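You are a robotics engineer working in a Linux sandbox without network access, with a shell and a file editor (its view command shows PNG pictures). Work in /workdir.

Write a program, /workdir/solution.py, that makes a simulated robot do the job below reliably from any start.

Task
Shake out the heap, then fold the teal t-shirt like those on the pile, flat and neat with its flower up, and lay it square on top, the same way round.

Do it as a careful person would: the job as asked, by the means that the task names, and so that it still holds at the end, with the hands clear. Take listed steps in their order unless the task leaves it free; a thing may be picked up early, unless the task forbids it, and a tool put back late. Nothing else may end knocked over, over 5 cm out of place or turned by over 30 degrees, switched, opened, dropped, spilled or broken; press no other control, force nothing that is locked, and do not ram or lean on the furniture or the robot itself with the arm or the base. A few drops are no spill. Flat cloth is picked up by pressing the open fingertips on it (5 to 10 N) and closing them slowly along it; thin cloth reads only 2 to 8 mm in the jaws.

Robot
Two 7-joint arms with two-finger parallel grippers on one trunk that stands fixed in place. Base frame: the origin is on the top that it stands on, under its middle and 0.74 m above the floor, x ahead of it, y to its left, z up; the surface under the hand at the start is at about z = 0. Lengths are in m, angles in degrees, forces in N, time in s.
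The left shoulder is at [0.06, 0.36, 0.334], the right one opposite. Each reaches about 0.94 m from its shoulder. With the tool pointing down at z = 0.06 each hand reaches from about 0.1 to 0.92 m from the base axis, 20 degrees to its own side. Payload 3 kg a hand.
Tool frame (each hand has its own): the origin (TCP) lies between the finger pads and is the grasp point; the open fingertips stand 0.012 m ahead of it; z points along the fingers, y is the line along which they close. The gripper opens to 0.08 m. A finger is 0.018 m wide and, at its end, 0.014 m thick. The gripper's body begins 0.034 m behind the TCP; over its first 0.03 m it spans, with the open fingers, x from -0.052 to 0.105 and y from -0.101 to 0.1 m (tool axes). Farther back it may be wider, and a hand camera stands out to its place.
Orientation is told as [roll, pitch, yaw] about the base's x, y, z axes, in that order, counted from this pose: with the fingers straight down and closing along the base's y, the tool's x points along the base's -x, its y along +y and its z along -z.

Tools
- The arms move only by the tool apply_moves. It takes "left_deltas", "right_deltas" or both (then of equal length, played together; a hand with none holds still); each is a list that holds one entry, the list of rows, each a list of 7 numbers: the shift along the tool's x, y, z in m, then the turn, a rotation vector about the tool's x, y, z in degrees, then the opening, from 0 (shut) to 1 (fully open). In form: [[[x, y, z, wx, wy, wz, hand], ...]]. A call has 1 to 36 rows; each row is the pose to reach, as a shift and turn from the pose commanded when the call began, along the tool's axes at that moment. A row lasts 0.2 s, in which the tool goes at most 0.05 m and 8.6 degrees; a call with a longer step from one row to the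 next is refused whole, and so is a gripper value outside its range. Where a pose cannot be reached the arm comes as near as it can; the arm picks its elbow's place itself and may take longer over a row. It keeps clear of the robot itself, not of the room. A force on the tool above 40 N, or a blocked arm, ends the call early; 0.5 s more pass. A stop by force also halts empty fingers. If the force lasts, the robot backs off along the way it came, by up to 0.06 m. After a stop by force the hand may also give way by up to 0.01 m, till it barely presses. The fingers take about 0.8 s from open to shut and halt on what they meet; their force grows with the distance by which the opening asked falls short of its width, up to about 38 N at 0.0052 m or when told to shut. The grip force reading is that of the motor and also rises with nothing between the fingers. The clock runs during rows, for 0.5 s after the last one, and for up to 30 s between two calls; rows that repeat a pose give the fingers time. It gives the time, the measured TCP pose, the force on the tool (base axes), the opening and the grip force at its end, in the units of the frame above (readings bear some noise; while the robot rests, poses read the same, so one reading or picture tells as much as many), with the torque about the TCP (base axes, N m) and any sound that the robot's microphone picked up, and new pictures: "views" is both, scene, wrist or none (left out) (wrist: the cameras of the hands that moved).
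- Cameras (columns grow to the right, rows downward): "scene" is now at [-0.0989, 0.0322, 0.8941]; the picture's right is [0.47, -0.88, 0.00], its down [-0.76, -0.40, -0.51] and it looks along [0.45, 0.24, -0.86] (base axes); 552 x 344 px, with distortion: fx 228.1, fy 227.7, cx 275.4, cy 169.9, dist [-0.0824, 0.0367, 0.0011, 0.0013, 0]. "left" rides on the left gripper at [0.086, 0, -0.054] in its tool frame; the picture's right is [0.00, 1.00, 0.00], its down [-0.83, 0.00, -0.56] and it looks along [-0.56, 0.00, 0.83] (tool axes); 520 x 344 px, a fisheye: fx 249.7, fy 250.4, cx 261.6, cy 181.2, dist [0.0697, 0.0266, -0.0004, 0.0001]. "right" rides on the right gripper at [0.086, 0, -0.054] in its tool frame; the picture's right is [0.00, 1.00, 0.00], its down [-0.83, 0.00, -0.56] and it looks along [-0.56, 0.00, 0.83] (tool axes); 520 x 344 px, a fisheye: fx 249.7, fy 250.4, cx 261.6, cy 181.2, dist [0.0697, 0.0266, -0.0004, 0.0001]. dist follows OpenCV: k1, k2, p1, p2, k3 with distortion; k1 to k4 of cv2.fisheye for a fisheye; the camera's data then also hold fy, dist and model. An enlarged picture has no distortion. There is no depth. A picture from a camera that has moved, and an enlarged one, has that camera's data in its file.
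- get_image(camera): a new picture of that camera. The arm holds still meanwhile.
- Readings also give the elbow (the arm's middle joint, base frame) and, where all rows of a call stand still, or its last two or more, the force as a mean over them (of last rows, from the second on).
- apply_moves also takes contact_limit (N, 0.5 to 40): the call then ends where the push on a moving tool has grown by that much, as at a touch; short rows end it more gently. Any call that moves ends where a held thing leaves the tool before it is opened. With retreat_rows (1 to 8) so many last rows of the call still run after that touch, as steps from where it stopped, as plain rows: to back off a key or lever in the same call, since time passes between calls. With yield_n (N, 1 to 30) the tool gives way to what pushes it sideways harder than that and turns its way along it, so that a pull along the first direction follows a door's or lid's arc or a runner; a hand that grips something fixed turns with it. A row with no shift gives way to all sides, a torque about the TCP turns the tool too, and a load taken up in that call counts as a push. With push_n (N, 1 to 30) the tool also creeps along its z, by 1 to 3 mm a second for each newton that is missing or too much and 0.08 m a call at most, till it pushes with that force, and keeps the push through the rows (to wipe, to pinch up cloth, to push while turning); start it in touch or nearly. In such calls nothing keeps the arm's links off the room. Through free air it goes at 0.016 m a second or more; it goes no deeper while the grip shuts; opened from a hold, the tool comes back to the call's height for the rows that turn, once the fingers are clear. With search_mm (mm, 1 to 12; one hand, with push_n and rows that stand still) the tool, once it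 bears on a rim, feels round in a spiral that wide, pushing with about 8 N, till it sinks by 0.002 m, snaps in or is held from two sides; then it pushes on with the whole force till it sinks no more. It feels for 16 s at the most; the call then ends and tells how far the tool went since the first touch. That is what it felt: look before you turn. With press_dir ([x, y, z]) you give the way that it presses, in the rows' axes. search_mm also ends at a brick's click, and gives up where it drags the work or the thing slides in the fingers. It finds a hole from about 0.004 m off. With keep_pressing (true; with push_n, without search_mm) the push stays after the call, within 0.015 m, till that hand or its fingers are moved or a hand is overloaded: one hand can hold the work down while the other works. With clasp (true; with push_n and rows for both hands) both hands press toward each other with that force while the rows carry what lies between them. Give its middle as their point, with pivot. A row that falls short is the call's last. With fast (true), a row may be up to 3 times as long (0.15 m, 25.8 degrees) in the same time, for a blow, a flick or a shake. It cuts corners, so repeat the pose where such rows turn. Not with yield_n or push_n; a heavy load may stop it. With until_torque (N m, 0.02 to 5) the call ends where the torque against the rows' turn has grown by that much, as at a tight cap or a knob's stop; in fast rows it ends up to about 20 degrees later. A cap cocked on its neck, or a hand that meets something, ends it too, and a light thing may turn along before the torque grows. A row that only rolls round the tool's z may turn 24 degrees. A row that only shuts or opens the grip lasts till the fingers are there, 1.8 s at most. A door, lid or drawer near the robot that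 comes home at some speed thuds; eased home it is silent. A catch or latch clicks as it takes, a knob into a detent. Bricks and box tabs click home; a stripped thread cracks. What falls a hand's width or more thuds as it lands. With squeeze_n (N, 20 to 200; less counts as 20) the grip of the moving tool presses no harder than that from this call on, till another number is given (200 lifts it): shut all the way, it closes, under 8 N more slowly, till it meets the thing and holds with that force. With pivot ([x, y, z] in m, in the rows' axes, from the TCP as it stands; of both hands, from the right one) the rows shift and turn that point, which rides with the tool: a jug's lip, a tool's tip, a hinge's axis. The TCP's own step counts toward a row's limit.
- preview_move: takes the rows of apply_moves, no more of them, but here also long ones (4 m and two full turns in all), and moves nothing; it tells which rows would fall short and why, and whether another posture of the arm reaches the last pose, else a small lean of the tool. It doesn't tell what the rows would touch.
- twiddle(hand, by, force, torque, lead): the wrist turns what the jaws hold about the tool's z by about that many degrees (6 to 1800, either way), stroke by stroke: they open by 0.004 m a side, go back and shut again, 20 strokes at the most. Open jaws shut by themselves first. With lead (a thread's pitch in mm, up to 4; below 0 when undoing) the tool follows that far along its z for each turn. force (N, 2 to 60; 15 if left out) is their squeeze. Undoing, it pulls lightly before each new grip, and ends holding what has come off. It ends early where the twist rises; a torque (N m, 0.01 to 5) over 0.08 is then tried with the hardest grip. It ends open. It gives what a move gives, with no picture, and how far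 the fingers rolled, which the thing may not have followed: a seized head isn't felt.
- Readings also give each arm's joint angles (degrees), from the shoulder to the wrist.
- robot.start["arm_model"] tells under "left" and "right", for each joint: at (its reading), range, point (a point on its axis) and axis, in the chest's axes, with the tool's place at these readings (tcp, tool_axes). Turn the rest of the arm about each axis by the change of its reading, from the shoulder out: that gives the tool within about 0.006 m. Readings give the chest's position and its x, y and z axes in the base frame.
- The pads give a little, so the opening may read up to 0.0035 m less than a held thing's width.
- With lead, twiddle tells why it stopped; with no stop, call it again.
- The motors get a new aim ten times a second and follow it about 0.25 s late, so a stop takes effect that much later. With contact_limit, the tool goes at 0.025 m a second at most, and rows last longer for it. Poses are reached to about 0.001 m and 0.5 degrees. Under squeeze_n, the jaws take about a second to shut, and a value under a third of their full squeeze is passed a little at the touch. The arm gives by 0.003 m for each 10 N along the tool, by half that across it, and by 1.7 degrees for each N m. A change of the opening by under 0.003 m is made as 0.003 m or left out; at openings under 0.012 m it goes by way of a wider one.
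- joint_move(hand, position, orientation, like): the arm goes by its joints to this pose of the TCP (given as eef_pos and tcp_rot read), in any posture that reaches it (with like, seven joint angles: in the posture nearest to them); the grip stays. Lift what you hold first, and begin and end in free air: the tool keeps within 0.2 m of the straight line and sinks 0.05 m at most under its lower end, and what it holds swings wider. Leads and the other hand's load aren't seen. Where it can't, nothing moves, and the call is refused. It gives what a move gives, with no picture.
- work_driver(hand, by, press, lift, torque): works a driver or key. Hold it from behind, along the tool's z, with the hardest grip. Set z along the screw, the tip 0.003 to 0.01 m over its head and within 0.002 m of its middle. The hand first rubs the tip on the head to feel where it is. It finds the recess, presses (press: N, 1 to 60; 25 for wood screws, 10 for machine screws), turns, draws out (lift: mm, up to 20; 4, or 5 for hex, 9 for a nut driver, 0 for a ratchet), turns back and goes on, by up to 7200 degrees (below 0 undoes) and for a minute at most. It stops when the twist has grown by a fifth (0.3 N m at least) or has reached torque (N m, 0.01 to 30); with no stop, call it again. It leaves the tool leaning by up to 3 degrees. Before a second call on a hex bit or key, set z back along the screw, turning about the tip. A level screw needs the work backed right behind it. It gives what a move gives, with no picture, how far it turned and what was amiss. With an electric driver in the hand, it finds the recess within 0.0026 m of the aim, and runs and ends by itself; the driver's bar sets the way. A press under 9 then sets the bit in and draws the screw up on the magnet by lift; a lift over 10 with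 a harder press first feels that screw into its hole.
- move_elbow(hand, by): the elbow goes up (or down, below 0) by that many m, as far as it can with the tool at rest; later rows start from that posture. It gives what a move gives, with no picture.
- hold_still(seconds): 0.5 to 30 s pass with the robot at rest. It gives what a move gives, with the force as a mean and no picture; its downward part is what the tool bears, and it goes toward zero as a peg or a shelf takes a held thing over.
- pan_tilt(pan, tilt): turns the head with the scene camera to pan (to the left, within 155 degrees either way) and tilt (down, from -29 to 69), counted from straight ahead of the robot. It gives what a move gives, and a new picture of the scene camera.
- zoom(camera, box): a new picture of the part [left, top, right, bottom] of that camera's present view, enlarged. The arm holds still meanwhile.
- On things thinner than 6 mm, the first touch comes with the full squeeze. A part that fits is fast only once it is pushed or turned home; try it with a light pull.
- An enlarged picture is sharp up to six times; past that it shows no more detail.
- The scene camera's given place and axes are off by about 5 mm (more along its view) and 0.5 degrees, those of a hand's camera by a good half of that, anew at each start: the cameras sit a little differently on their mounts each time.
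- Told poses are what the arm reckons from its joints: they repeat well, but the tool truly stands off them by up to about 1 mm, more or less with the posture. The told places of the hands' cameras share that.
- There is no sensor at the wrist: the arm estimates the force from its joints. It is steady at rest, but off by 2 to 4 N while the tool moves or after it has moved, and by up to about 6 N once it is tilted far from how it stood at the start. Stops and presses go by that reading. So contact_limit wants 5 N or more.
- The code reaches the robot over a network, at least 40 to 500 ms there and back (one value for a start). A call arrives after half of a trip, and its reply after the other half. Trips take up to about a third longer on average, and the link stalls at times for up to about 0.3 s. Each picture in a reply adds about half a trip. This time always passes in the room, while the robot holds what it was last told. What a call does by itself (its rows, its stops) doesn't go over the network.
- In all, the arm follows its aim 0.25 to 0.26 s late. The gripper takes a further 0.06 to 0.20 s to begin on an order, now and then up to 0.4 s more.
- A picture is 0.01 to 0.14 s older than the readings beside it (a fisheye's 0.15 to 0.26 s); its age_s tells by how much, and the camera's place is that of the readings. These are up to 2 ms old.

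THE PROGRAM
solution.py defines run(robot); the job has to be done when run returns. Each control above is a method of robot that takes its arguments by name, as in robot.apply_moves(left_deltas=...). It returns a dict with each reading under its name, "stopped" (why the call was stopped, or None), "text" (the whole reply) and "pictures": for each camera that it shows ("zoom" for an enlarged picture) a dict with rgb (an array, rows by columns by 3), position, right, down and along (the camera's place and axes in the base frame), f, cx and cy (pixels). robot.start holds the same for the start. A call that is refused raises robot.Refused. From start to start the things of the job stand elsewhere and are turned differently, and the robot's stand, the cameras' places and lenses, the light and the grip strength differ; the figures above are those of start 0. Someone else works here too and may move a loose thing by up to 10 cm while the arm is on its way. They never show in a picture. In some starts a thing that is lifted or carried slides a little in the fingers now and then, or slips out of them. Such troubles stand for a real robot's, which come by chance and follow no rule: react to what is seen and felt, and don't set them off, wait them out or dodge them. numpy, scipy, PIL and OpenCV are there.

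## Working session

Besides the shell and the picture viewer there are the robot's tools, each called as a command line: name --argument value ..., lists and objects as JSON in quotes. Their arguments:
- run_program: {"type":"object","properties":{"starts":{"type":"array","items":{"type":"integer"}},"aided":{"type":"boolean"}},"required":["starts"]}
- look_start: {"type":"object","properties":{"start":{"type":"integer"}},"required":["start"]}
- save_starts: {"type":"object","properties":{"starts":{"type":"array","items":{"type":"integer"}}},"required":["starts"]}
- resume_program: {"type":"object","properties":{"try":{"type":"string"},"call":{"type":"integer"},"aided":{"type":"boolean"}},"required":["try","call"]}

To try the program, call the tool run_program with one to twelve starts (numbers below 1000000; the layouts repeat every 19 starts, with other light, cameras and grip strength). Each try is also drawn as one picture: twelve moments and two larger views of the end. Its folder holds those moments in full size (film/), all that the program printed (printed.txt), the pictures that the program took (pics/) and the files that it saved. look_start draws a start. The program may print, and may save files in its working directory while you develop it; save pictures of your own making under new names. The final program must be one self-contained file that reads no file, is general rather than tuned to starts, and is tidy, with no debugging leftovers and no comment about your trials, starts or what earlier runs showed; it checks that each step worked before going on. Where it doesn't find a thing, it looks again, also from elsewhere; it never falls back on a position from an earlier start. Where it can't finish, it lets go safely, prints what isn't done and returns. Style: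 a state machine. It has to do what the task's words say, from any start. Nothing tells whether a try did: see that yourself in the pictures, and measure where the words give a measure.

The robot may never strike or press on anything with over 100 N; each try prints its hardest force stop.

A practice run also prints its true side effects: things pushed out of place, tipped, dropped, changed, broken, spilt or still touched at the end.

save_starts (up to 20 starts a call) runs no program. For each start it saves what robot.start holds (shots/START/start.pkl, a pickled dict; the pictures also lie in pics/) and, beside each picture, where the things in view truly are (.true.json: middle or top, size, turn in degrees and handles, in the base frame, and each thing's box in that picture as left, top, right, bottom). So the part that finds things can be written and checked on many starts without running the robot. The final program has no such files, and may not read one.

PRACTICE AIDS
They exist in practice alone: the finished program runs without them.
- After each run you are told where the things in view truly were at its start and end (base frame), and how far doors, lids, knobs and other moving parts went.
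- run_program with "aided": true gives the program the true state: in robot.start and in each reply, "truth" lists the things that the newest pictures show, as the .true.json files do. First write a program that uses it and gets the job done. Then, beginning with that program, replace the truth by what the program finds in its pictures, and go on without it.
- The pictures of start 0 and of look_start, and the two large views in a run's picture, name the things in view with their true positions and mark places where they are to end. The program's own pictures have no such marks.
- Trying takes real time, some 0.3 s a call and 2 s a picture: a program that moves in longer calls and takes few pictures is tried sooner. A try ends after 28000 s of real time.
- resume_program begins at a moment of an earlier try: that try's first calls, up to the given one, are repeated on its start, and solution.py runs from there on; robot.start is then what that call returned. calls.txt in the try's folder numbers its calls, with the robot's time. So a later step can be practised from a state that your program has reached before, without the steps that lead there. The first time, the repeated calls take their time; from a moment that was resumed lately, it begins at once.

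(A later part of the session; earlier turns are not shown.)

View /workdir/pics/m.png

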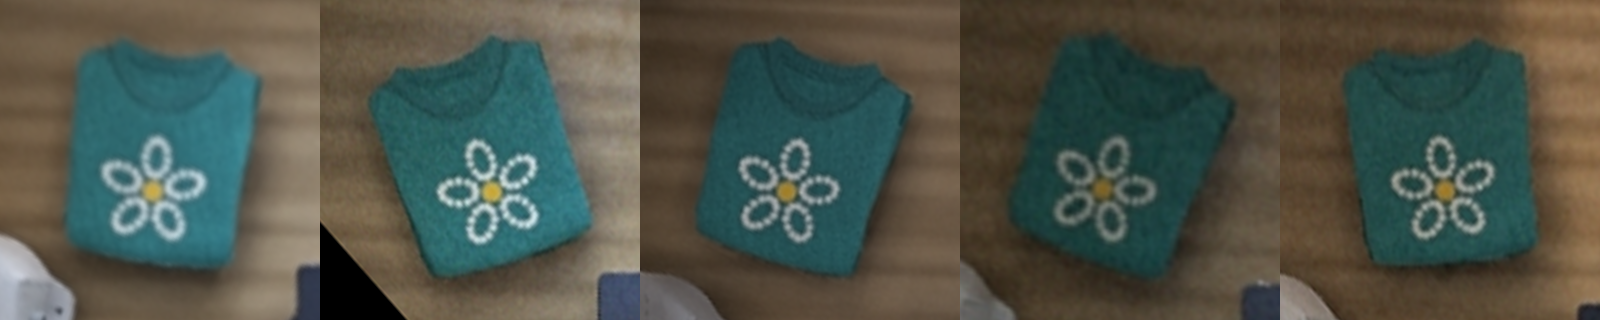

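```bash
cd /workdir; ls; ls dev runs; cat dev/core.py
```

```text
dev
log.txt
pics
runs
shots
solution.py
start0
tools_summ.py
dev:
balls.py
base.py
cam.py
core.py
e1.py
e2.py
e3.py
e4.py
e5.py
e6.py
e7.py
e8.py
e9.py
hook.py
kin.py
last.sh
mont.py
t_mask.py
x.py

runs:
002_start1
003_start6
004_start6
005_start0
005_start10
005_start3
005_start6
006_start0
006_start10
006_start11
006_start12
006_start17
006_start2
006_start3
006_start4
006_start5
006_start6
006_start7
006_start8
007_start3
008_start3
009_start3
010_start3
011_start3
012_start12
012_start2
import math

import cv2
import numpy as np
from scipy.spatial.transform import Rotation

HANDS = ("left", "right")
SIDE = {"left": 1.0, "right": -1.0}
OTHER = {"left": "right", "right": "left"}
UP = np.array([0.0, 0.0, 1.0])
TOOL_DOWN = np.diag([-1.0, 1.0, -1.0])
JAW = 0.08
TIP = 0.012


def unit(v):
    v = np.asarray(v, float)
    return v / (np.linalg.norm(v) + 1e-12)


def heading(deg):
    return np.array([math.cos(math.radians(deg)), math.sin(math.radians(deg))])


def angle_of(v):
    return math.degrees(math.atan2(v[1], v[0]))


def wrap(deg):
    return (deg + 180.0) % 360.0 - 180.0


def at(xy, z):
    return np.array([xy[0], xy[1], z], float)


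def turn(axis, deg):
    return Rotation.from_rotvec(unit(axis) * math.radians(deg)).as_matrix()


def down(yaw=0.0):
    return turn(UP, yaw) @ TOOL_DOWN


def level(azimuth, rise=0.0):
    z = at(heading(azimuth) * math.cos(math.radians(rise)), math.sin(math.radians(rise)))
    y = unit(np.cross(z, UP))
    return np.column_stack([np.cross(y, z), y, z])


def project(pic, points):
    d = np.asarray(points, float) - pic["position"]
    x, y, z = d @ pic["right"], d @ pic["down"], d @ pic["along"]
    k = pic.get("dist")
    if pic.get("model") == "fisheye":
        r = np.hypot(x, y) + 1e-12
        a = np.arctan2(r, z)
        a2 = np.minimum(a * a, 3.0)
        s = a * (1 + a2 * (k[0] + a2 * (k[1] + a2 * (k[2] + a2 * k[3])))) / r
        u, v = x * s, y * s
    else:
        z = np.maximum(z, 1e-3)
        u, v = x / z, y / z
        if k is not None:
            r2 = np.minimum(u * u + v * v, 2.5)
            s = 1 + r2 * (k[0] + r2 * (k[1] + r2 * k[4]))
            u, v = (u * s + 2 * k[2] * u * v + k[3] * (r2 + 2 * u * u),
                    v * s + k[2] * (r2 + 2 * v * v) + 2 * k[3] * u * v)
    return np.stack([pic["f"] * u + pic["cx"], pic.get("fy", pic["f"]) * v + pic["cy"]], -1)


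def rays(pic, pixels):
    pixels = np.asarray(pixels, float).reshape(-1, 1, 2)
    lens = np.array([[pic["f"], 0, pic["cx"]], [0, pic.get("fy", pic["f"]), pic["cy"]], [0, 0, 1.0]])
    k = None if pic.get("dist") is None else np.asarray(pic["dist"], float)
    undo = cv2.fisheye.undistortPoints if pic.get("model") == "fisheye" else cv2.undistortPoints
    n = undo(pixels, lens, k).reshape(-1, 2)
    d = n[:, :1] * pic["right"] + n[:, 1:] * pic["down"] + pic["along"]
    return d / np.linalg.norm(d, axis=1, keepdims=True)


def on_plane(pic, pixels, point, normal=UP):
    d = rays(pic, pixels)
    return pic["position"] + d * (((point - pic["position"]) @ normal) / (d @ normal))[:, None]


def crossing(origins, directions):
    across = [np.eye(3) - np.outer(d, d) for d in directions]
    p = np.linalg.solve(sum(across) + 1e-9 * np.eye(3), sum(a @ o for a, o in zip(across, origins)))
    return p, max(np.linalg.norm(a @ (p - o)) for a, o in zip(across, origins))


def sample(image, pixels):
    u, v = np.rint(pixels[..., 0]).astype(int), np.rint(pixels[..., 1]).astype(int)
    inside = (u >= 0) & (v >= 0) & (u < image.shape[1]) & (v < image.shape[0])
    return np.where(inside, image[v.clip(0, image.shape[0] - 1), u.clip(0, image.shape[1] - 1)], 0)


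def disc(radius):
    return cv2.getStructuringElement(cv2.MORPH_ELLIPSE, (2 * radius + 1,) * 2)


def teal(rgb):
    r, g, b = cv2.split(cv2.GaussianBlur(rgb.astype(np.float32), (0, 0), 0.8))
    cyan = np.minimum(g, b)
    mask = (r < 0.72 * g - 2) & (r < 0.78 * b - 2) & (b < 1.5 * g) & (g < 1.5 * b)
    mask |= (cyan > 240) & (r < cyan - 30)
    return cv2.morphologyEx(mask.astype(np.uint8), cv2.MORPH_OPEN, np.ones((2, 2), np.uint8))


def outlines(mask, close=2):
    mask = cv2.morphologyEx(mask, cv2.MORPH_CLOSE, disc(close))
    found, _ = cv2.findContours(mask, cv2.RETR_EXTERNAL, cv2.CHAIN_APPROX_NONE)
    return sorted((c[:, 0] for c in found), key=lambda c: -cv2.contourArea(c))


def filled(outline, shape):
    return cv2.fillPoly(np.zeros(shape[:2], np.uint8), [outline], 1)


def hanging_outline(pic, grip):
    """The outline of the teal patch that lies most along the plumb line under the grip."""
    plumb = project(pic, grip - np.linspace(0.03, 0.4, 38)[:, None] * UP)
    best, most = None, 0
    for c in outlines(teal(pic["rgb"]))[:4]:
        if cv2.contourArea(c) > 400:
            score = sample(cv2.dilate(filled(c, pic["rgb"].shape), disc(12)), plumb).sum()
            if score > most:
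                best, most = c, score
    return best


def low_tips(pic, outline, grip):
    """Rays to the downward tips of a hanging outline, the lowest first."""
    z = on_plane(pic, outline, grip, unit((grip - pic["position"]) * [1, 1, 0]))[:, 2]
    around = np.min([np.roll(z, k) for k in range(-18, 19)], axis=0)
    tips = [i for i in np.argsort(z) if z[i] <= around[i] and z[i] < z.min() + 0.06]
    return [rays(pic, outline[(np.abs(outline - outline[i]).max(1) < 12) & (z < z[i] + 0.002)].mean(0))[0]
            for i in tips[:4]]


def lowest_tip(views, grip):
    """The lowest tip of the cloth hanging from the grip, and the middle of the cloth just over it."""
    edges = [hanging_outline(p, grip) for p in views]
    if any(e is None for e in edges):
        return None
    a, b = views[-2:]
    masks = [filled(e, p["rgb"].shape) for e, p in zip(edges, views)]
    loose = cv2.dilate(masks[0], disc(10))
    best = None
    for i, da in enumerate(low_tips(a, edges[-2], grip)):
        for j, db in enumerate(low_tips(b, edges[-1], grip)):
            p, gap = crossing([a["position"], b["position"]], [da, db])
            off = np.linalg.norm((p - grip)[:2])
            cost = p[2] + 4 * gap + 0.004 * (i + j) + max(0, off - 0.1) + 0.03 * (1 - sample(loose, project(views[0], p)))
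            if gap < 0.012 and off < 0.16 and (best is None or cost < best[0]):
                best = cost, p
    if best is None:
        return None
    tip = middle = best[1]
    grid = np.mgrid[-0.03:0.0301:0.002, -0.03:0.0301:0.002].reshape(2, -1).T
    grid = grid[np.hypot(*grid.T) < 0.03]
    for rise in (0.008, 0.015, 0.022):
        cut = np.column_stack([middle[:2] + grid * (0.4 + 25 * rise), np.full(len(grid), tip[2] + rise)])
        inside = (sample(masks[-2], project(a, cut)) > 0) & (sample(masks[-1], project(b, cut)) > 0)
        middle = cut[inside].mean(0) if inside.any() else at(middle, tip[2] + rise)
    return tip, middle


class Rig:
    """The two arms: tracks the commanded poses and turns poses in the base frame into rows."""

    def __init__(self, robot):
        self.robot = robot
        self.now = robot.start
        self.pose = {h: self.measured(h) for h in HANDS}
        self.grip = {h: 1.0 if self.width(h) > 0.015 else 0.0 for h in HANDS}

    def measured(self, hand):
        turned = Rotation.from_euler("xyz", self.now[hand + "_tcp_rot"], degrees=True).as_matrix()
        return np.array(self.now[hand + "_eef_pos"], float), turned @ TOOL_DOWN

    def place(self, hand):
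        return self.pose[hand][0].copy()

    def axes(self, hand):
        return self.pose[hand][1]

    def width(self, hand):
        return self.now[hand + "_gripper_width"]

    def holds(self, hand):
        return self.grip[hand] == 0.0 and self.width(hand) > 0.0008

    def call(self, tool, **options):
        reply = getattr(self.robot, tool)(**options)
        if "left_eef_pos" in reply:
            self.now = reply
        return reply

    def picture(self, camera):
        return self.call("get_image", camera=camera)["pictures"][camera]

    def zoom(self, box):
        return self.call("zoom", camera="scene", box=[int(v) for v in box])["pictures"]["zoom"]

    def play(self, paths, **options):
        """Runs lists of (place, axes, opening), one entry a row; False if the arms were stopped."""
        count = max(len(p) for p in paths.values())
        for first in range(0, count, 36):
            rows, ends = {}, {}
            for hand, path in paths.items():
                part = (list(path) + [path[-1]] * (count - len(path)))[first:first + 36]
                p0, r0 = self.pose[hand]
                rows[hand + "_deltas"] = [[
                    [*map(float, r0.T @ (p - p0)),
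                     *map(float, Rotation.from_matrix(r0.T @ r).as_rotvec(degrees=True)), float(g)]
                    for p, r, g in part]]
                ends[hand] = part[-1]
            self.call("apply_moves", **rows, **options)
            for hand, (p, r, g) in ends.items():
                short = np.linalg.norm(self.measured(hand)[0] - p) > 0.008
                unsure = self.now["stopped"] or short or "push_n" in options
                self.pose[hand], self.grip[hand] = self.measured(hand) if unsure else (p, r), g
            if self.now["stopped"]:
                return False
        return True

    def plan(self, ways, speed=0.3, ease=2, start=None):
        """Rows for hands that pass their lists of (place, axes, opening) in step; None keeps a value."""
        knots = {}
        for hand, way in ways.items():
            knots[hand] = [start[hand][-1] if start and hand in start else (*self.pose[hand], self.grip[hand])]
            for point in way if isinstance(way, list) else [way]:
                point = (*point, None, None)[:3]
                knots[hand].append(tuple(o if n is None else n for o, n in zip(knots[hand][-1], point)))
        count = max(len(k) for k in knots.values())
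        spins, times = {}, np.zeros(count)
        for hand, k in knots.items():
            k += [k[-1]] * (count - len(k))
            spins[hand] = [Rotation.from_matrix(a[1].T @ b[1]).as_rotvec() for a, b in zip(k, k[1:])]
            for i, spin in enumerate(spins[hand]):
                times[i + 1] = max(times[i + 1], 0.2, np.linalg.norm(np.subtract(k[i + 1][0], k[i][0])) / (0.2 * speed),
                                   np.linalg.norm(spin) / (0.2 * max(0.72, 2.9 * speed)))
        times = np.cumsum(times)
        steps = math.ceil(times[-1])
        progress = np.cumsum(np.convolve(np.full(steps, times[-1] / steps), np.full(ease, 1 / ease)))
        paths = {}
        for hand, k in knots.items():
            paths[hand] = list(start[hand]) if start and hand in start else []
            for t in progress:
                i = min(int(np.searchsorted(times, t, "right")) - 1, count - 2)
                s = min(1.0, (t - times[i]) / (times[i + 1] - times[i]))
                paths[hand].append((np.add(k[i][0], s * np.subtract(k[i + 1][0], k[i][0])),
                                    k[i][1] @ Rotation.from_rotvec(s * spins[hand][i]).as_matrix(), k[i + 1][2]))
        return paths

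    def move(self, ways, speed=0.245, ease=2, rest=0, **options):
        paths = {h: p + [p[-1]] * rest for h, p in self.plan(ways, speed, ease).items()}
        if speed > 0.246:
            options["fast"] = True
        return self.play(paths, **options)
```

```bash
cd /workdir; for f in hook.py x.py e4.py e5.py; do echo "#### $f"; cat dev/$f; done
```

```text
#### hook.py


import time as _time, json as _json
_T0 = _time.time()
_call = Rig.call
TRUTH = {}
_LOG = open('log.txt', 'w')
def log(*a):
    print(*[np.round(x, 4).tolist() if isinstance(x, (np.ndarray, np.floating, float)) else x for x in a], file=_LOG, flush=True)
def _traced(self, tool, **o):
    r = _call(self, tool, **o)
    self.n = getattr(self, 'n', 0) + 1
    for t in r.get('truth') or []:
        TRUTH[t['name']] = t
    if 'left_eef_pos' in r:
        f = lambda v: ' '.join('%.3f' % x for x in v)
        g = lambda v: ' '.join('%.0f' % x for x in v)
        notes = [l[:420] for l in r['text'].split('\n') if any(w in l for w in ('leant', 'stopped', 'short', 'sound', 'thud', 'could not', 'near as', 'reach', 'slower', 'longer'))]
        n = len((o.get('left_deltas') or o.get('right_deltas') or [[]])[0])
        log('#%d %s n=%d t=%.1f w=%.0f' % (self.n, tool[:5], n, r['t'], _time.time() - _T0),
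              *['| %s %s F %s w %.4f q %s' % (h[0], f(r[h + '_eef_pos']), ' '.join('%.1f' % x for x in r[h + '_contact_force']), r[h + '_gripper_width'], g(r[h + '_joint angles'])) for h in HANDS if h + '_deltas' in o or o.get('hand') == h], *(['!!'] + notes if notes else []))
    t = [t for t in r.get('truth') or [] if t['name'] == 'teal t-shirt']
    if t and r.get('pictures'):
        log('#%d TRUE' % self.n, _json.dumps({k: v for k, v in t[0].items() if k not in ('name', 'box', 'boxes', 'centre', 'corners')}))
    return r
Rig.call = _traced
#### x.py

def lean(yaw, tilt):
    """fingers down, closing across heading yaw; tilt>0 points the fingers toward the camera side"""
    return down(yaw) @ turn([0, 1, 0], tilt)

def tipz(R):
    return TIP * -R[2, 2] + 0.009 * abs(R[2, 0])

def pinch(g, spots, opening=0.04, shift=None, force=7, n=5):
    o = opening / JAW
    zs = {h: tipz(R) for h, (xy, R) in spots.items()}
    g.move({h: [(at(xy, 0.06), R, o), (at(xy, zs[h] + 0.008), R, o)] for h, (xy, R) in spots.items()}, speed=0.2)
    paths = {}
    for h, (xy, R) in spots.items():
        s = np.zeros(2) if shift is None else shift[h]
        z = zs[h] + 0.008
        paths[h] = [(at(xy, z), R, o)] * 5 + [(at(xy + s * min(1, k / n) + [0.0003 * (k % 2), 0], z), R, max(0, o * (1 - k / n))) for k in range(1, n + 3)]
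    g.play(paths, push_n=force)
    log('PINCH', [(h, g.width(h)) for h in spots])

def away(g):
    g.move({h: [(g.place(h) + 0.07 * UP,), ([0.45, SIDE[h] * 0.38, 0.36], down(0))] for h in HANDS}, speed=0.35)

def look(g):
    return g.zoom([160, 105, 390, 290])

def arc(a, b, R, top, low=0.025, R2=None):
    out = []
    for s in (0.15, 0.35, 0.6, 0.85, 1.0):
        z = low * s + 0.014 * (1 - s) + top * math.sin(math.pi * s) ** 0.8
        out.append((at(np.add(a, (0.5 - 0.5 * math.cos(math.pi * s)) * np.subtract(b, a)), z if s < 1 else low), R))
    return out
#### e4.py


def regrasp(g, A, B, axis):
    """A holds on the axis; B takes the lowest tip."""
    R = level(-105 * SIDE[B], 15); z = R[:, 2]
    for attempt in range(3):
        grip = g.place(A)
        sc = g.zoom([76, 0, 476, 280])
        o = hanging_outline(sc, grip)
        zt = np.clip(on_plane(sc, o, grip, np.array([1., 0, 0]))[:, 2].min(), 0.2, grip[2] - 0.15)
        base = at(grip, zt) - 0.19 * z * [1, 1, 0] - 0.05 * UP
        g.move({B: (base + [0.05, 0, 0], R, 1.0)}, speed=0.4, views='wrist'); a = g.now['pictures'][B]
        g.move({B: (base - [0.05, 0, 0], R, 1.0)}, speed=0.4, views='wrist'); b = g.now['pictures'][B]
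        sc = g.zoom([76, 0, 476, 280])
        res = lowest_tip([sc, a, b], grip)
        q = np.array(TRUTH['teal t-shirt']['own_corners'])
        print('TIP', zt, res, 'true', int(np.argmin(q[:, 2])), q[np.argmin(q[:, 2])])
        if res is None: continue
        tip, mid = res
        p = mid + 0.003 * z
        g.move({B: [(p - 0.09 * z,), (p,)]}, speed=0.2, ease=1)
        g.move({B: (None, None, 0.0)}, ease=1)
        if g.holds(B): return grip[2] - mid[2]
        print('MISS')
        g.move({B: (p - 0.15 * z, None, 1.0)})
    raise RuntimeError('no grasp')

def pinch(g, spots, variant, opening=0.04):
    """spots: hand -> (xy, R); hands are above already"""
    hs = list(spots)
    o = opening / JAW
    g.move({h: [(at(xy, 0.04), R, o), (at(xy, 0.017), R, o)] for h, (xy, R) in spots.items()}, speed=0.2)
    if variant == 0:
        paths = {h: [(at(xy, 0.0125), R, o), (at(xy, 0.0105), R, o)] + [(at(xy + [0.0002 * (k % 2), 0], 0.0105), R, max(0, o * (1 - k / 5))) for k in range(0, 8)] for h, (xy, R) in spots.items()}
        g.play(paths)
    else:
        paths = {h: [(at(xy, 0.015), R, o)] * 3 + [(at(xy + [0.0002 * (k % 2), 0], 0.015), R, max(0, o * (1 - k / 5))) for k in range(0, 8)] for h, (xy, R) in spots.items()}
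        g.play(paths, push_n=7)
    print('PINCH', variant, [(h, g.width(h)) for h in hs])

def run(robot):
    g = Rig(robot)
    var = int(round(robot.start['left_eef_pos'][2] * 1e4)) % 2
    c = np.array([t for t in robot.start['truth'] if t['name'] == 'teal t-shirt'][0]['centre'])
    A, B = ('left', 'right') if c[1] < 0 else ('right', 'left')
    yc = -0.12 if c[1] < 0 else 0.0
    xf = 0.745 if c[0] > 0.15 else 0.645
    ax = np.array([xf - 0.30 + (0.03 if xf < 0.7 else 0), yc * 0.5])
    H = {h: level(-105 * SIDE[h], 15) for h in HANDS}
    g.move({A: (at(c[:2] + [0.03, 0.03 * SIDE[A]], 0.22), down(-60 * SIDE[A])), B: ([ax[0], 0.22 * SIDE[B] + ax[1], 0.4], down(-80 * SIDE[B]))}, speed=0.4)
    g.call('pan_tilt', pan=0, tilt=50)
    g.move({B: ([ax[0] + 0.06, 0.24 * SIDE[B] + ax[1], 0.35], H[B])}, speed=0.4)
    g.move({A: (at(c[:2] + [0.015, 0], 0.055),)})
    g.move({A: (None, None, 0.0)}, ease=1)
    g.move({A: [(at(c[:2] + [0.05, 0], 0.3),), (at(ax, 0.62),)]}, speed=0.35, ease=5)
    L = regrasp(g, A, B, ax)
    g.move({A: [(at(ax + [0, 0.13 * SIDE[A]], 0.55), level(-95 * SIDE[A], -50)), (at(ax + [0, 0.12 * SIDE[A]], 0.6), level(-100 * SIDE[A], -10))], B: [(at(ax + [0, 0.07 * SIDE[B]], 0.5), level(-100 * SIDE[B], 0)), (at(ax, 0.75), level(-100 * SIDE[B], -20))]}, speed=0.35, ease=3)
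    g.move({A: (None, None, 1.0)}, ease=1)
    g.move({A: [(at(ax + [0.04, 0.22 * SIDE[A]], 0.55),), (at(ax + [0.1, 0.2 * SIDE[A]], 0.28), H[A])]}, speed=0.35, rest=3)
    A, B = B, A
    L = regrasp(g, A, B, ax)
    span = L + 0.03
    print('L', L)
    xd = xf - 0.17
    g.move({h: (at([xd - 0.22, yc + SIDE[h] * span / 2], 0.36), level(-100 * SIDE[h], -35)) for h in HANDS}, speed=0.3, ease=3, rest=2)
    g.zoom([76, 20, 476, 300])
    g.move({h: [(at([xd - 0.24, yc + SIDE[h] * span / 2], 0.24),), (at([xd - 0.11, yc + SIDE[h] * span / 2], 0.09), level(-92 * SIDE[h], -55)), (at([xd, yc + SIDE[h] * span / 2], 0.03), level(-90 * SIDE[h], -70))] for h in HANDS}, speed=0.2, ease=2)
    g.zoom([76, 20, 476, 300])
    q = np.array(TRUTH['teal t-shirt']['own_corners'])
    held = {h: int(np.argmin(np.linalg.norm(q - g.place(h), axis=1))) for h in HANDS}
    print('HELD', held, [np.linalg.norm(q[held[h]] - g.place(h)) for h in HANDS])
    if (held['left'] >= 2) + (held['right'] >= 2) != 1: return
    K = 'left' if held['left'] >= 2 else 'right'; M = OTHER[K]
    s2 = q[5 - held[K]][:2]
    g.move({M: (None, None, 0.6)}, ease=1)
    inward = unit(np.array(TRUTH['teal t-shirt']['centre'][:2]) - s2)
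    xy = s2 + 0.025 * inward
    R = turn([-(xy[1] - 0.36 * SIDE[M]), xy[0] - 0.06, 0], 12) @ down(-80 * SIDE[M])
    g.move({M: [(g.place(M) + 0.08 * UP,), (at(xy + [0.03, 0], 0.1), R)]})
    pinch(g, {M: (xy, R)}, var)
    g.move({M: [(at(xy + [0.05, 0], 0.15),), (at([xf - 0.4, yc + SIDE[M] * 0.2], 0.48), level(-90 * SIDE[M], -60))], K: [(g.place(K) + [-0.05, -0.05 * SIDE[K], 0.13],), (at([xf - 0.4, yc + SIDE[K] * 0.2], 0.48), level(-90 * SIDE[K], -60))]}, speed=0.3, ease=3, rest=3)
    g.zoom([76, 0, 476, 280])
    if not g.holds(M): return
    g.move({h: [(at([xf - 0.46, yc + SIDE[h] * 0.205], 0.33),), (at([xf - 0.35, yc + SIDE[h] * 0.205], 0.15),), (at([xf - 0.25, yc + SIDE[h] * 0.205], 0.06),), (at([xf - 0.18, yc + SIDE[h] * 0.205], 0.025), level(-90 * SIDE[h], -75))] for h in HANDS}, speed=0.2)
    g.zoom([76, 20, 476, 300])
    g.move({h: (None, None, 0.6) for h in HANDS}, ease=1)
    g.move({h: [(g.place(h) + 0.08 * UP,), (at([xf - 0.25, min(0.2, yc + SIDE[h] * 0.36)], 0.4),)] for h in HANDS}, speed=0.35)
    g.zoom([146, 70, 426, 260])
#### e5.py

def run(robot):
    g = Rig(robot)
    q = look(g)
    C = {'left': q[1][:2], 'right': q[0][:2]}
    sp = {h: (C[h] + [0.015, -0.028 * SIDE[h]], lean(0, 15)) for h in HANDS}
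    g.move({h: (at(sp[h][0] + [0.03, 0], 0.1), sp[h][1], 0.5) for h in HANDS}, speed=0.35, views='wrist')
    pinch(g, sp)
    g.picture('left'); look(g)
    w = np.linalg.norm(sp['left'][0] - sp['right'][0]) / 2
    P = lambda h, x, z: np.array([x, SIDE[h] * w, z])
    g.move({h: [(P(h, 0.42, 0.15),), (P(h, 0.55, 0.5), lean(0, 0))] for h in HANDS}, speed=0.24, ease=3, rest=2)
    g.zoom([76, 0, 476, 280])
    path = {h: [(P(h, 0.55, z), g.axes(h), 0.) for z in (0.57, 0.57, 0.48, 0.48, 0.57, 0.57, 0.48, 0.48, 0.5, 0.5)] for h in HANDS}
    g.play(path, fast=True)
    g.zoom([76, 0, 476, 280])
    g.move({h: [(P(h, 0.65, 0.46),), (P(h, 0.65, 0.43),), (P(h, 0.6, 0.36),), (P(h, 0.34, 0.09), lean(0, 20)), (P(h, 0.25, 0.025), lean(0, 25))] for h in HANDS}, speed=0.18, ease=3)
    look(g)
    g.move({h: (None, None, 0.5) for h in HANDS}, ease=1)
    g.move({h: (g.place(h) + [0.02, 0, 0.05],) for h in HANDS})
    away(g); look(g)
    g.move({'left': ([0.55, 0.0, 0.33], lean(0, 34), 1.0)}, speed=0.35); g.picture('left')
    away(g)
```

```bash
cd /workdir; for f in e6.py e7.py e8.py kin.py balls.py cam.py last.sh; do echo "#### $f"; cat dev/$f; done
```

```text
#### e6.py

def run(robot):
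    g = Rig(robot)
    C = {'left': np.array([0.605, 0.135]), 'right': np.array([0.605, -0.112])}
    Rr = {h: lean(-35 * SIDE[h], -20) for h in HANDS}
    sp = {h: (C[h], Rr[h]) for h in HANDS}
    g.move({h: (at(sp[h][0] - [0.05, 0], 0.12), sp[h][1], 0.5) for h in HANDS}, speed=0.35)
    pinch(g, sp)
    g.picture('left'); look(g)
    w = np.linalg.norm(sp['left'][0] - sp['right'][0]) / 2
    P = lambda h, x, z: np.array([x, SIDE[h] * w, z])
    g.move({h: [(P(h, 0.52, 0.15),), (P(h, 0.33, 0.48),)] for h in HANDS}, speed=0.24, ease=3, rest=2)
    g.zoom([76, 0, 476, 280])
    g.move({h: [(P(h, 0.24, 0.44),), (P(h, 0.25, 0.36),), (P(h, 0.48, 0.1),), (P(h, 0.6, 0.025), lean(-35 * SIDE[h], -25))] for h in HANDS}, speed=0.18, ease=3)
    look(g)
    g.move({h: (None, None, 0.4) for h in HANDS}, ease=1)
    g.move({h: (g.place(h) - 0.05 * g.axes(h)[:, 2],) for h in HANDS})
    away(g); look(g)
#### e7.py

def side(g, spots, ends, tops, shift=None, opening=0.035):
    g.move({h: (at(spots[h][0] - [0.02, 0], 0.2), spots[h][1], opening / JAW) for h in HANDS}, speed=0.35)
    pinch(g, spots, opening, shift, n=4)
    g.move({h: arc(g.place(h)[:2], ends[h], spots[h][1], tops[h]) for h in HANDS}, speed=0.15)
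    g.move({h: (None, None, 0.35) for h in HANDS}, ease=1, views='wrist')
    g.move({h: (g.place(h) + [-0.02, 0, 0.06],) for h in HANDS})
    away(g); look(g)

def run(robot):
    g = Rig(robot)
    side(g, {'left': (np.array([0.56, 0.17]), lean(-90, 0)), 'right': (np.array([0.255, 0.143]), lean(90, 0))},
         {'left': [0.56, 0.005], 'right': [0.255, 0.028]}, {'left': 0.06, 'right': 0.04})
    side(g, {'right': (np.array([0.575, -0.16]), lean(0, 0)), 'left': (np.array([0.245, -0.15]), lean(0, 0))},
         {'right': [0.575, -0.015], 'left': [0.245, -0.04]}, {'right': 0.06, 'left': 0.04}, {h: np.array([0, 0.012]) for h in HANDS})
    g.move({'left': ([0.40, 0.0, 0.25], lean(0, 0), 1.0)}, speed=0.35); g.picture('left')
    away(g)
#### e8.py

def run(robot):
    g = Rig(robot)
    g.move({'left': ([0.55, 0.24, 0.1], lean(-90, -30), 1.0), 'right': ([0.52, -0.16, 0.1], lean(0, -15), 1.0)}, speed=0.35, rest=1, views='wrist')
    C = {'left': np.array([0.585, 0.125]), 'right': np.array([0.585, -0.12])}
    Rr = {h: lean(-25 * SIDE[h], -12) for h in HANDS}
    g.move({h: [(at(C[h], 0.07), Rr[h], 0.0), (at(C[h], 0.021),)] for h in HANDS}, speed=0.2)
    def slide(d):
        p = g.plan({h: (g.place(h) + [0, d, 0],) for h in HANDS}, speed=0.12)
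        g.play({h: [(g.place(h), g.axes(h), 0.)] * 2 + p[h] for h in HANDS}, push_n=4)
    slide(-0.09); look(g)
    slide(0.16); look(g)
    slide(-0.07)
    g.move({h: (g.place(h) - 0.05 * g.axes(h)[:, 2],) for h in HANDS})
    away(g); look(g)
#### kin.py
import numpy as np
from scipy.spatial.transform import Rotation as Rot
def skew(a): return np.array([[0,-a[2],a[1]],[a[2],0,-a[0]],[-a[1],a[0],0]])
class Arm:
    def __init__(s,start,h):
        m=start['arm_model'][h]; c=np.array(start['chest position'])
        s.at=np.array(m['at']); s.lo,s.hi=np.array(m['range']).T
        s.pt=np.array(m['point'])+c; s.ax=np.array(m['axis']); s.ax/=np.linalg.norm(s.ax,axis=1,keepdims=True)
        s.tcp=np.array(m['tcp'])+c; s.R=np.array(m['tool_axes']).T
        s.K=[skew(a) for a in s.ax]; s.K2=[k@k for k in s.K]
    def fk(s,q):
        R=np.eye(3); t=np.zeros(3); P=np.empty((7,3)); A=np.empty((7,3))
        d=np.radians(q-s.at)
        for i in range(7):
            P[i]=R@s.pt[i]+t; A[i]=R@s.ax[i]
            R=R@(np.eye(3)+np.sin(d[i])*s.K[i]+(1-np.cos(d[i]))*s.K2[i]); t=P[i]-R@s.pt[i]
        return R@s.tcp+t,R@s.R,P,A
    def ik(s,p,R,q,it=40,margin=2):
        q=np.array(q,float)
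        for _ in range(it):
            a,Ra,P,A=s.fk(q); E=R@Ra.T
            w=Rot.from_matrix(E).as_rotvec()
            e=np.r_[p-a,0.3*w]
            if np.abs(e).max()<5e-4: break
            J=np.vstack([np.cross(A,a-P).T,0.3*A.T])
            for _ in range(3):
                dq=np.degrees(J.T@np.linalg.solve(J@J.T+1e-4*np.eye(6),e)); dq*=min(1,20/(np.abs(dq).max()+1e-9))
                bad=((q<=s.lo+margin+1e-6)&(dq<0))|((q>=s.hi-margin-1e-6)&(dq>0))
                if not bad.any(): break
                J[:,bad]=0
            q=np.clip(q+dq,s.lo+margin,s.hi-margin)
        return q,np.abs(e).max()
#### balls.py
import numpy as np
from kin import *
# link, ahead, inward, up, radius in the upright posture
BALLS=np.array([
 (1,0,-0.07,0.334,0.062),(2,0,0.07,0.334,0.062),(2,0,0,0.45,0.06),(2,0,0,0.52,0.06),
 (3,0,0,0.58,0.058),(3,0.082,0.055,0.65,0.058),(4,0.082,-0.055,0.65,0.058),(4,0,0,0.73,0.06),
 (5,0,0,0.81,0.058),(5,0,0.045,0.86,0.05),(5,0,0.08,0.91,0.035),(5,0,0.09,0.97,0.035),(5,0,0.075,1.034,0.052),
 (6,0,0,1.034,0.05),(6,-0.088,0,0.995,0.05),(6,-0.088,0,1.05,0.05),(7,-0.088,0,1.11,0.047),
 (7,-0.088,0.075,1.178,0.033),(7,-0.088,-0.075,1.178,0.033),(7,-0.088,0.028,1.175,0.035),(7,-0.088,-0.028,1.175,0.035),(7,-0.002,0,1.18,0.025)])
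def frames(a,q):
    R=np.eye(3); t=np.zeros(3); out=[(R,t)]
    d=np.radians(q-a.at)
    for i in range(7):
        P=R@a.pt[i]+t
        R=R@(np.eye(3)+np.sin(d[i])*a.K[i]+(1-np.cos(d[i]))*a.K2[i]); t=P-R@a.pt[i]; out.append((R,t))
    return out
def balls(a,h,q):
    s=1 if h=='left' else -1
    F0=frames(a,np.zeros(7)); F=frames(a,np.array(q,float)); out=[]
    for l,x,y,z,r in BALLS:
        l=int(l); p=np.array([0.06+x,s*(0.36-y),z]); p=F0[l][0].T@(p-F0[l][1]); out.append(np.r_[F[l][0]@p+F[l][1],r])
    return np.array(out)
#### cam.py
import numpy as np, cv2, json
def project(pic,P):
    P=np.asarray(P,float); d=P-np.asarray(pic['position'])
    x,y,z=d@np.asarray(pic['right']),d@np.asarray(pic['down']),d@np.asarray(pic['along'])
    k=pic.get('dist'); fx=pic['f']; fy=pic.get('fy',fx)
    if pic.get('model')=='fisheye':
        r=np.hypot(x,y)+1e-12; th=np.arctan2(r,z); t2=th*th
        s=th*(1+t2*(k[0]+t2*(k[1]+t2*(k[2]+t2*k[3]))))/r
        u,v=x*s,y*s
    else:
        z=np.maximum(z,1e-6); u,v=x/z,y/z
        if k is not None:
            r2=np.minimum(u*u+v*v,9); s=1+r2*(k[0]+r2*(k[1]+r2*k[4]))
            u,v=u*s+2*k[2]*u*v+k[3]*(r2+2*u*u),v*s+k[2]*(r2+2*v*v)+2*k[3]*u*v
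    return np.stack([fx*u+pic['cx'],fy*v+pic['cy']],-1)
def rays(pic,uv):
    uv=np.asarray(uv,float).reshape(-1,1,2); fx=pic['f']; fy=pic.get('fy',fx)
    K=np.array([[fx,0,pic['cx']],[0,fy,pic['cy']],[0,0,1.]]); k=pic.get('dist')
    if pic.get('model')=='fisheye': n=cv2.fisheye.undistortPoints(uv,K,np.array(k,float))
    else: n=cv2.undistortPoints(uv,K,None if k is None else np.array(k,float))
    n=n.reshape(-1,2)
    d=n[:,:1]*np.asarray(pic['right'])+n[:,1:]*np.asarray(pic['down'])+np.asarray(pic['along'])
    return d/np.linalg.norm(d,axis=1,keepdims=True)
def ground(pic,uv,z=0):
    d=rays(pic,uv); c=np.asarray(pic['position']); return c+d*((z-c[2])/d[:,2:])
def load(path):
    p=json.load(open(path[:-4]+'.json')); p['rgb']=cv2.imread(path)[:,:,::-1].copy(); return p
def topview(pic,x0,x1,y0,y1,res=0.001,z=0,grid=False):
    xs=np.arange(x1,x0,-res); ys=np.arange(y1,y0,-res)
    X,Y=np.meshgrid(xs,ys,indexing='ij'); uv=project(pic,np.stack([X,Y,X*0+z],-1)).astype(np.float32)
    im=cv2.remap(pic['rgb'],uv[...,0],uv[...,1],cv2.INTER_CUBIC)
    if grid:
        for x in np.arange(np.ceil(x0*10),x1*10)/10:
            r=int(round((x1-x)/res)); o=im.copy(); cv2.line(o,(0,r),(im.shape[1],r),(255,0,0),1); im=cv2.addWeighted(im,.7,o,.3,0); cv2.putText(im,'%.1f'%x,(2,r-2),0,.45,(255,255,0),1)
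        for y in np.arange(np.ceil(y0*10),y1*10)/10:
            c=int(round((y1-y)/res)); o=im.copy(); cv2.line(o,(c,0),(c,im.shape[0]),(255,0,0),1); im=cv2.addWeighted(im,.7,o,.3,0); cv2.putText(im,'%.1f'%y,(c+2,12),0,.45,(255,255,0),1)
    return im
#### last.sh
#!/bin/bash
d=$(ls -d runs/* | tail -1); cut -c1-${2:-330} $d/log.txt; tail -1 $d/calls.txt
python3 - "$d" "${1:-3}" <<'P'
import sys,glob,os; sys.path.insert(0,'dev')
from mont import mont
f=sorted(glob.glob(sys.argv[1]+'/pics/*.png'))
mont(f[-12:],'pics/m.png',int(sys.argv[2]))
P
```

View /workdir/start0/pics/000_scene.png

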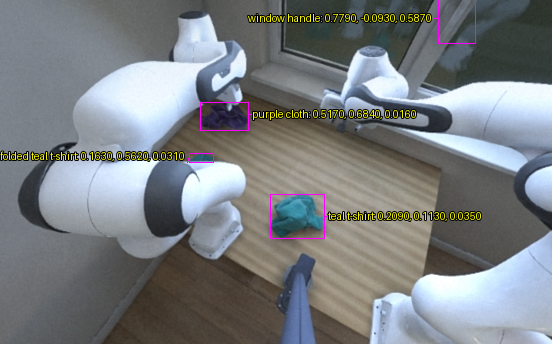

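```bash
cd /workdir; ls runs/007_start3/pics runs/010_start3/pics runs/011_start3/pics runs/006_start3/pics runs/006_start6/pics; cat dev/mont.py; cat runs/007_start3/calls.txt | tail -40; cat shots/0/pics/000_scene.true.json | head -c 3000
```

```text
runs/006_start3/pics:
000_left.json
000_left.png
000_right.json
000_right.png
000_scene.json
000_scene.png
002_scene.json
002_scene.png
009_zoom.json
009_zoom.png
010_left.json
010_left.png
011_left.json
011_left.png
013_zoom.json
013_zoom.png
020_zoom.json
020_zoom.png
021_right.json
021_right.png
023_right.json
023_right.png
024_zoom.json
024_zoom.png
029_zoom.json
029_zoom.png
032_zoom.json
032_zoom.png
041_zoom.json
041_zoom.png
043_zoom.json
043_zoom.png
047_zoom.json
047_zoom.png

runs/006_start6/pics:
000_left.json
000_left.png
000_right.json
000_right.png
000_scene.json
000_scene.png
002_scene.json
002_scene.png
009_zoom.json
009_zoom.png
010_right.json
010_right.png
011_right.json
011_right.png
012_zoom.json
012_zoom.png
013_zoom.json
013_zoom.png
014_right.json
014_right.png
016_right.json
016_right.png
017_zoom.json
017_zoom.png
018_zoom.json
018_zoom.png
019_right.json
019_right.png
020_right.json
020_right.png
022_zoom.json
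022_zoom.png

runs/007_start3/pics:
048_zoom.json
048_zoom.png
049_zoom.json
049_zoom.png
050_left.json
050_left.png
050_right.json
050_right.png
054_left.json
054_left.png
055_zoom.json
055_zoom.png
058_zoom.json
058_zoom.png
060_zoom.json
060_zoom.png
063_zoom.json
063_zoom.png
068_zoom.json
068_zoom.png
070_left.json
070_left.png

runs/010_start3/pics:
091_zoom.json
091_zoom.png
098_left.json
098_left.png
098_right.json
098_right.png
102_zoom.json
102_zoom.png
108_left.json
108_left.png
108_right.json
108_right.png
112_zoom.json
112_zoom.png
114_left.json
114_left.png

runs/011_start3/pics:
092_zoom.json
092_zoom.png
093_left.json
093_left.png
093_right.json
093_right.png
097_zoom.json
097_zoom.png
099_zoom.json
099_zoom.png
104_zoom.json
104_zoom.png
import sys,cv2,numpy as np,glob
def mont(files,out,cols=3,size=(552,344)):
    ims=[]
    for f in files:
        im=cv2.resize(cv2.imread(f),size) if isinstance(f,str) else cv2.resize(f,size)
        if isinstance(f,str): cv2.putText(im,'/'.join(f.split('/')[1:]).replace('pics/',''),(3,14),0,.45,(0,255,255),1)
        ims.append(im)
    while len(ims)%cols: ims.append(ims[0]*0)
    cv2.imwrite(out,np.vstack([np.hstack(ims[i:i+cols]) for i in range(0,len(ims),cols)]))
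if __name__=='__main__':
    mont(sys.argv[3:],sys.argv[1],int(sys.argv[2]))
16 33.9 s zoom
17 35.1 s apply_moves
18 36.4 s apply_moves
19 36.6 s zoom
20 38.8 s apply_moves
21 40.6 s apply_moves
22 43.7 s apply_moves
23 43.8 s zoom
24 47.4 s apply_moves
25 47.6 s zoom
26 49.1 s apply_moves
27 54.6 s apply_moves
28 56.0 s apply_moves
29 59.9 s apply_moves
30 65.5 s apply_moves
31 65.7 s zoom
32 69.6 s apply_moves
33 69.8 s zoom
34 71.3 s apply_moves
35 73.7 s apply_moves
36 73.9 s zoom
37 74.1 s zoom
38 76.6 s apply_moves
39 78.3 s apply_moves
40 80.3 s apply_moves
41 80.5 s get_image
42 80.7 s zoom
43 84.7 s apply_moves
44 84.8 s zoom
45 87.6 s apply_moves
46 87.7 s zoom
47 92.9 s apply_moves
48 93.0 s zoom
49 94.4 s apply_moves
50 95.6 s apply_moves
51 98.0 s apply_moves
52 98.2 s zoom
53 100.4 s apply_moves
54 100.6 s get_image
55 102.9 s apply_moves
{"time_s": 0.0, "things": [{"name": "teal t-shirt", "centre": [0.209, 0.113, 0.035], "corners": [[0.105, 0.122, 0.007], [0.215, -0.006, 0.011], [0.315, 0.085, 0.002], [0.21, 0.206, 0.007]], "top_z": 0.117, "own_corners": [[0.216, 0.157, 0.001], [0.236, 0.107, 0.002], [0.219, -0.002, 0.001], [0.151, 0.153, 0.001]], "lies_open": 0.18, "neck": [0.208, 0.084, 0.056], "box": [270, 194, 324, 238]}, {"name": "folded teal t-shirt", "centre": [0.163, 0.562, 0.031], "size": [0.189, 0.229, 0.021], "yaw": -107.0, "tilt": 0, "foot_top_z": [0.021, 0.042], "box": [189, 153, 213, 162]}, {"name": "folded teal t-shirt", "centre": [0.172, 0.563, 0.01], "size": [0.189, 0.229, 0.021], "yaw": -110.0, "tilt": 0, "foot_top_z": [-0.002, 0.022]}, {"name": "purple cloth", "centre": [0.517, 0.684, 0.016], "corners": [[0.429, 0.661, 0.013], [0.491, 0.526, 0.022], [0.648, 0.703, 0.001], [0.483, 0.796, 0.001]], "top_z": 0.06, "own_corners": [[0.483, 0.796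, 0.001], [0.429, 0.661, 0.013], [0.491, 0.526, 0.022], [0.628, 0.707, 0.001]], "lies_open": 0.37, "box": [200, 102, 248, 130]}, {"name": "window handle", "centre": [0.779, -0.093, 0.587], "handles": [[0.771, -0.094, 0.548]], "moves": "turns", "axis": [-1.0, 0.0, 0.0], "pivot": [0.813, -0.094, 0.628], "now": 0.0, "shut_open": [0.0, 90.0], "box": [438, -6, 475, 43]}]}
```

```bash
cd /workdir; python3 dev/mont.py pics/m.png 3 runs/006_start3/pics/032_zoom.png runs/006_start3/pics/041_zoom.png runs/006_start3/pics/047_zoom.png runs/007_start3/pics/058_zoom.png runs/007_start3/pics/068_zoom.png runs/007_start3/pics/070_left.png runs/010_start3/pics/102_zoom.png runs/010_start3/pics/114_left.png runs/011_start3/pics/104_zoom.png
```

```text
(no output)
```

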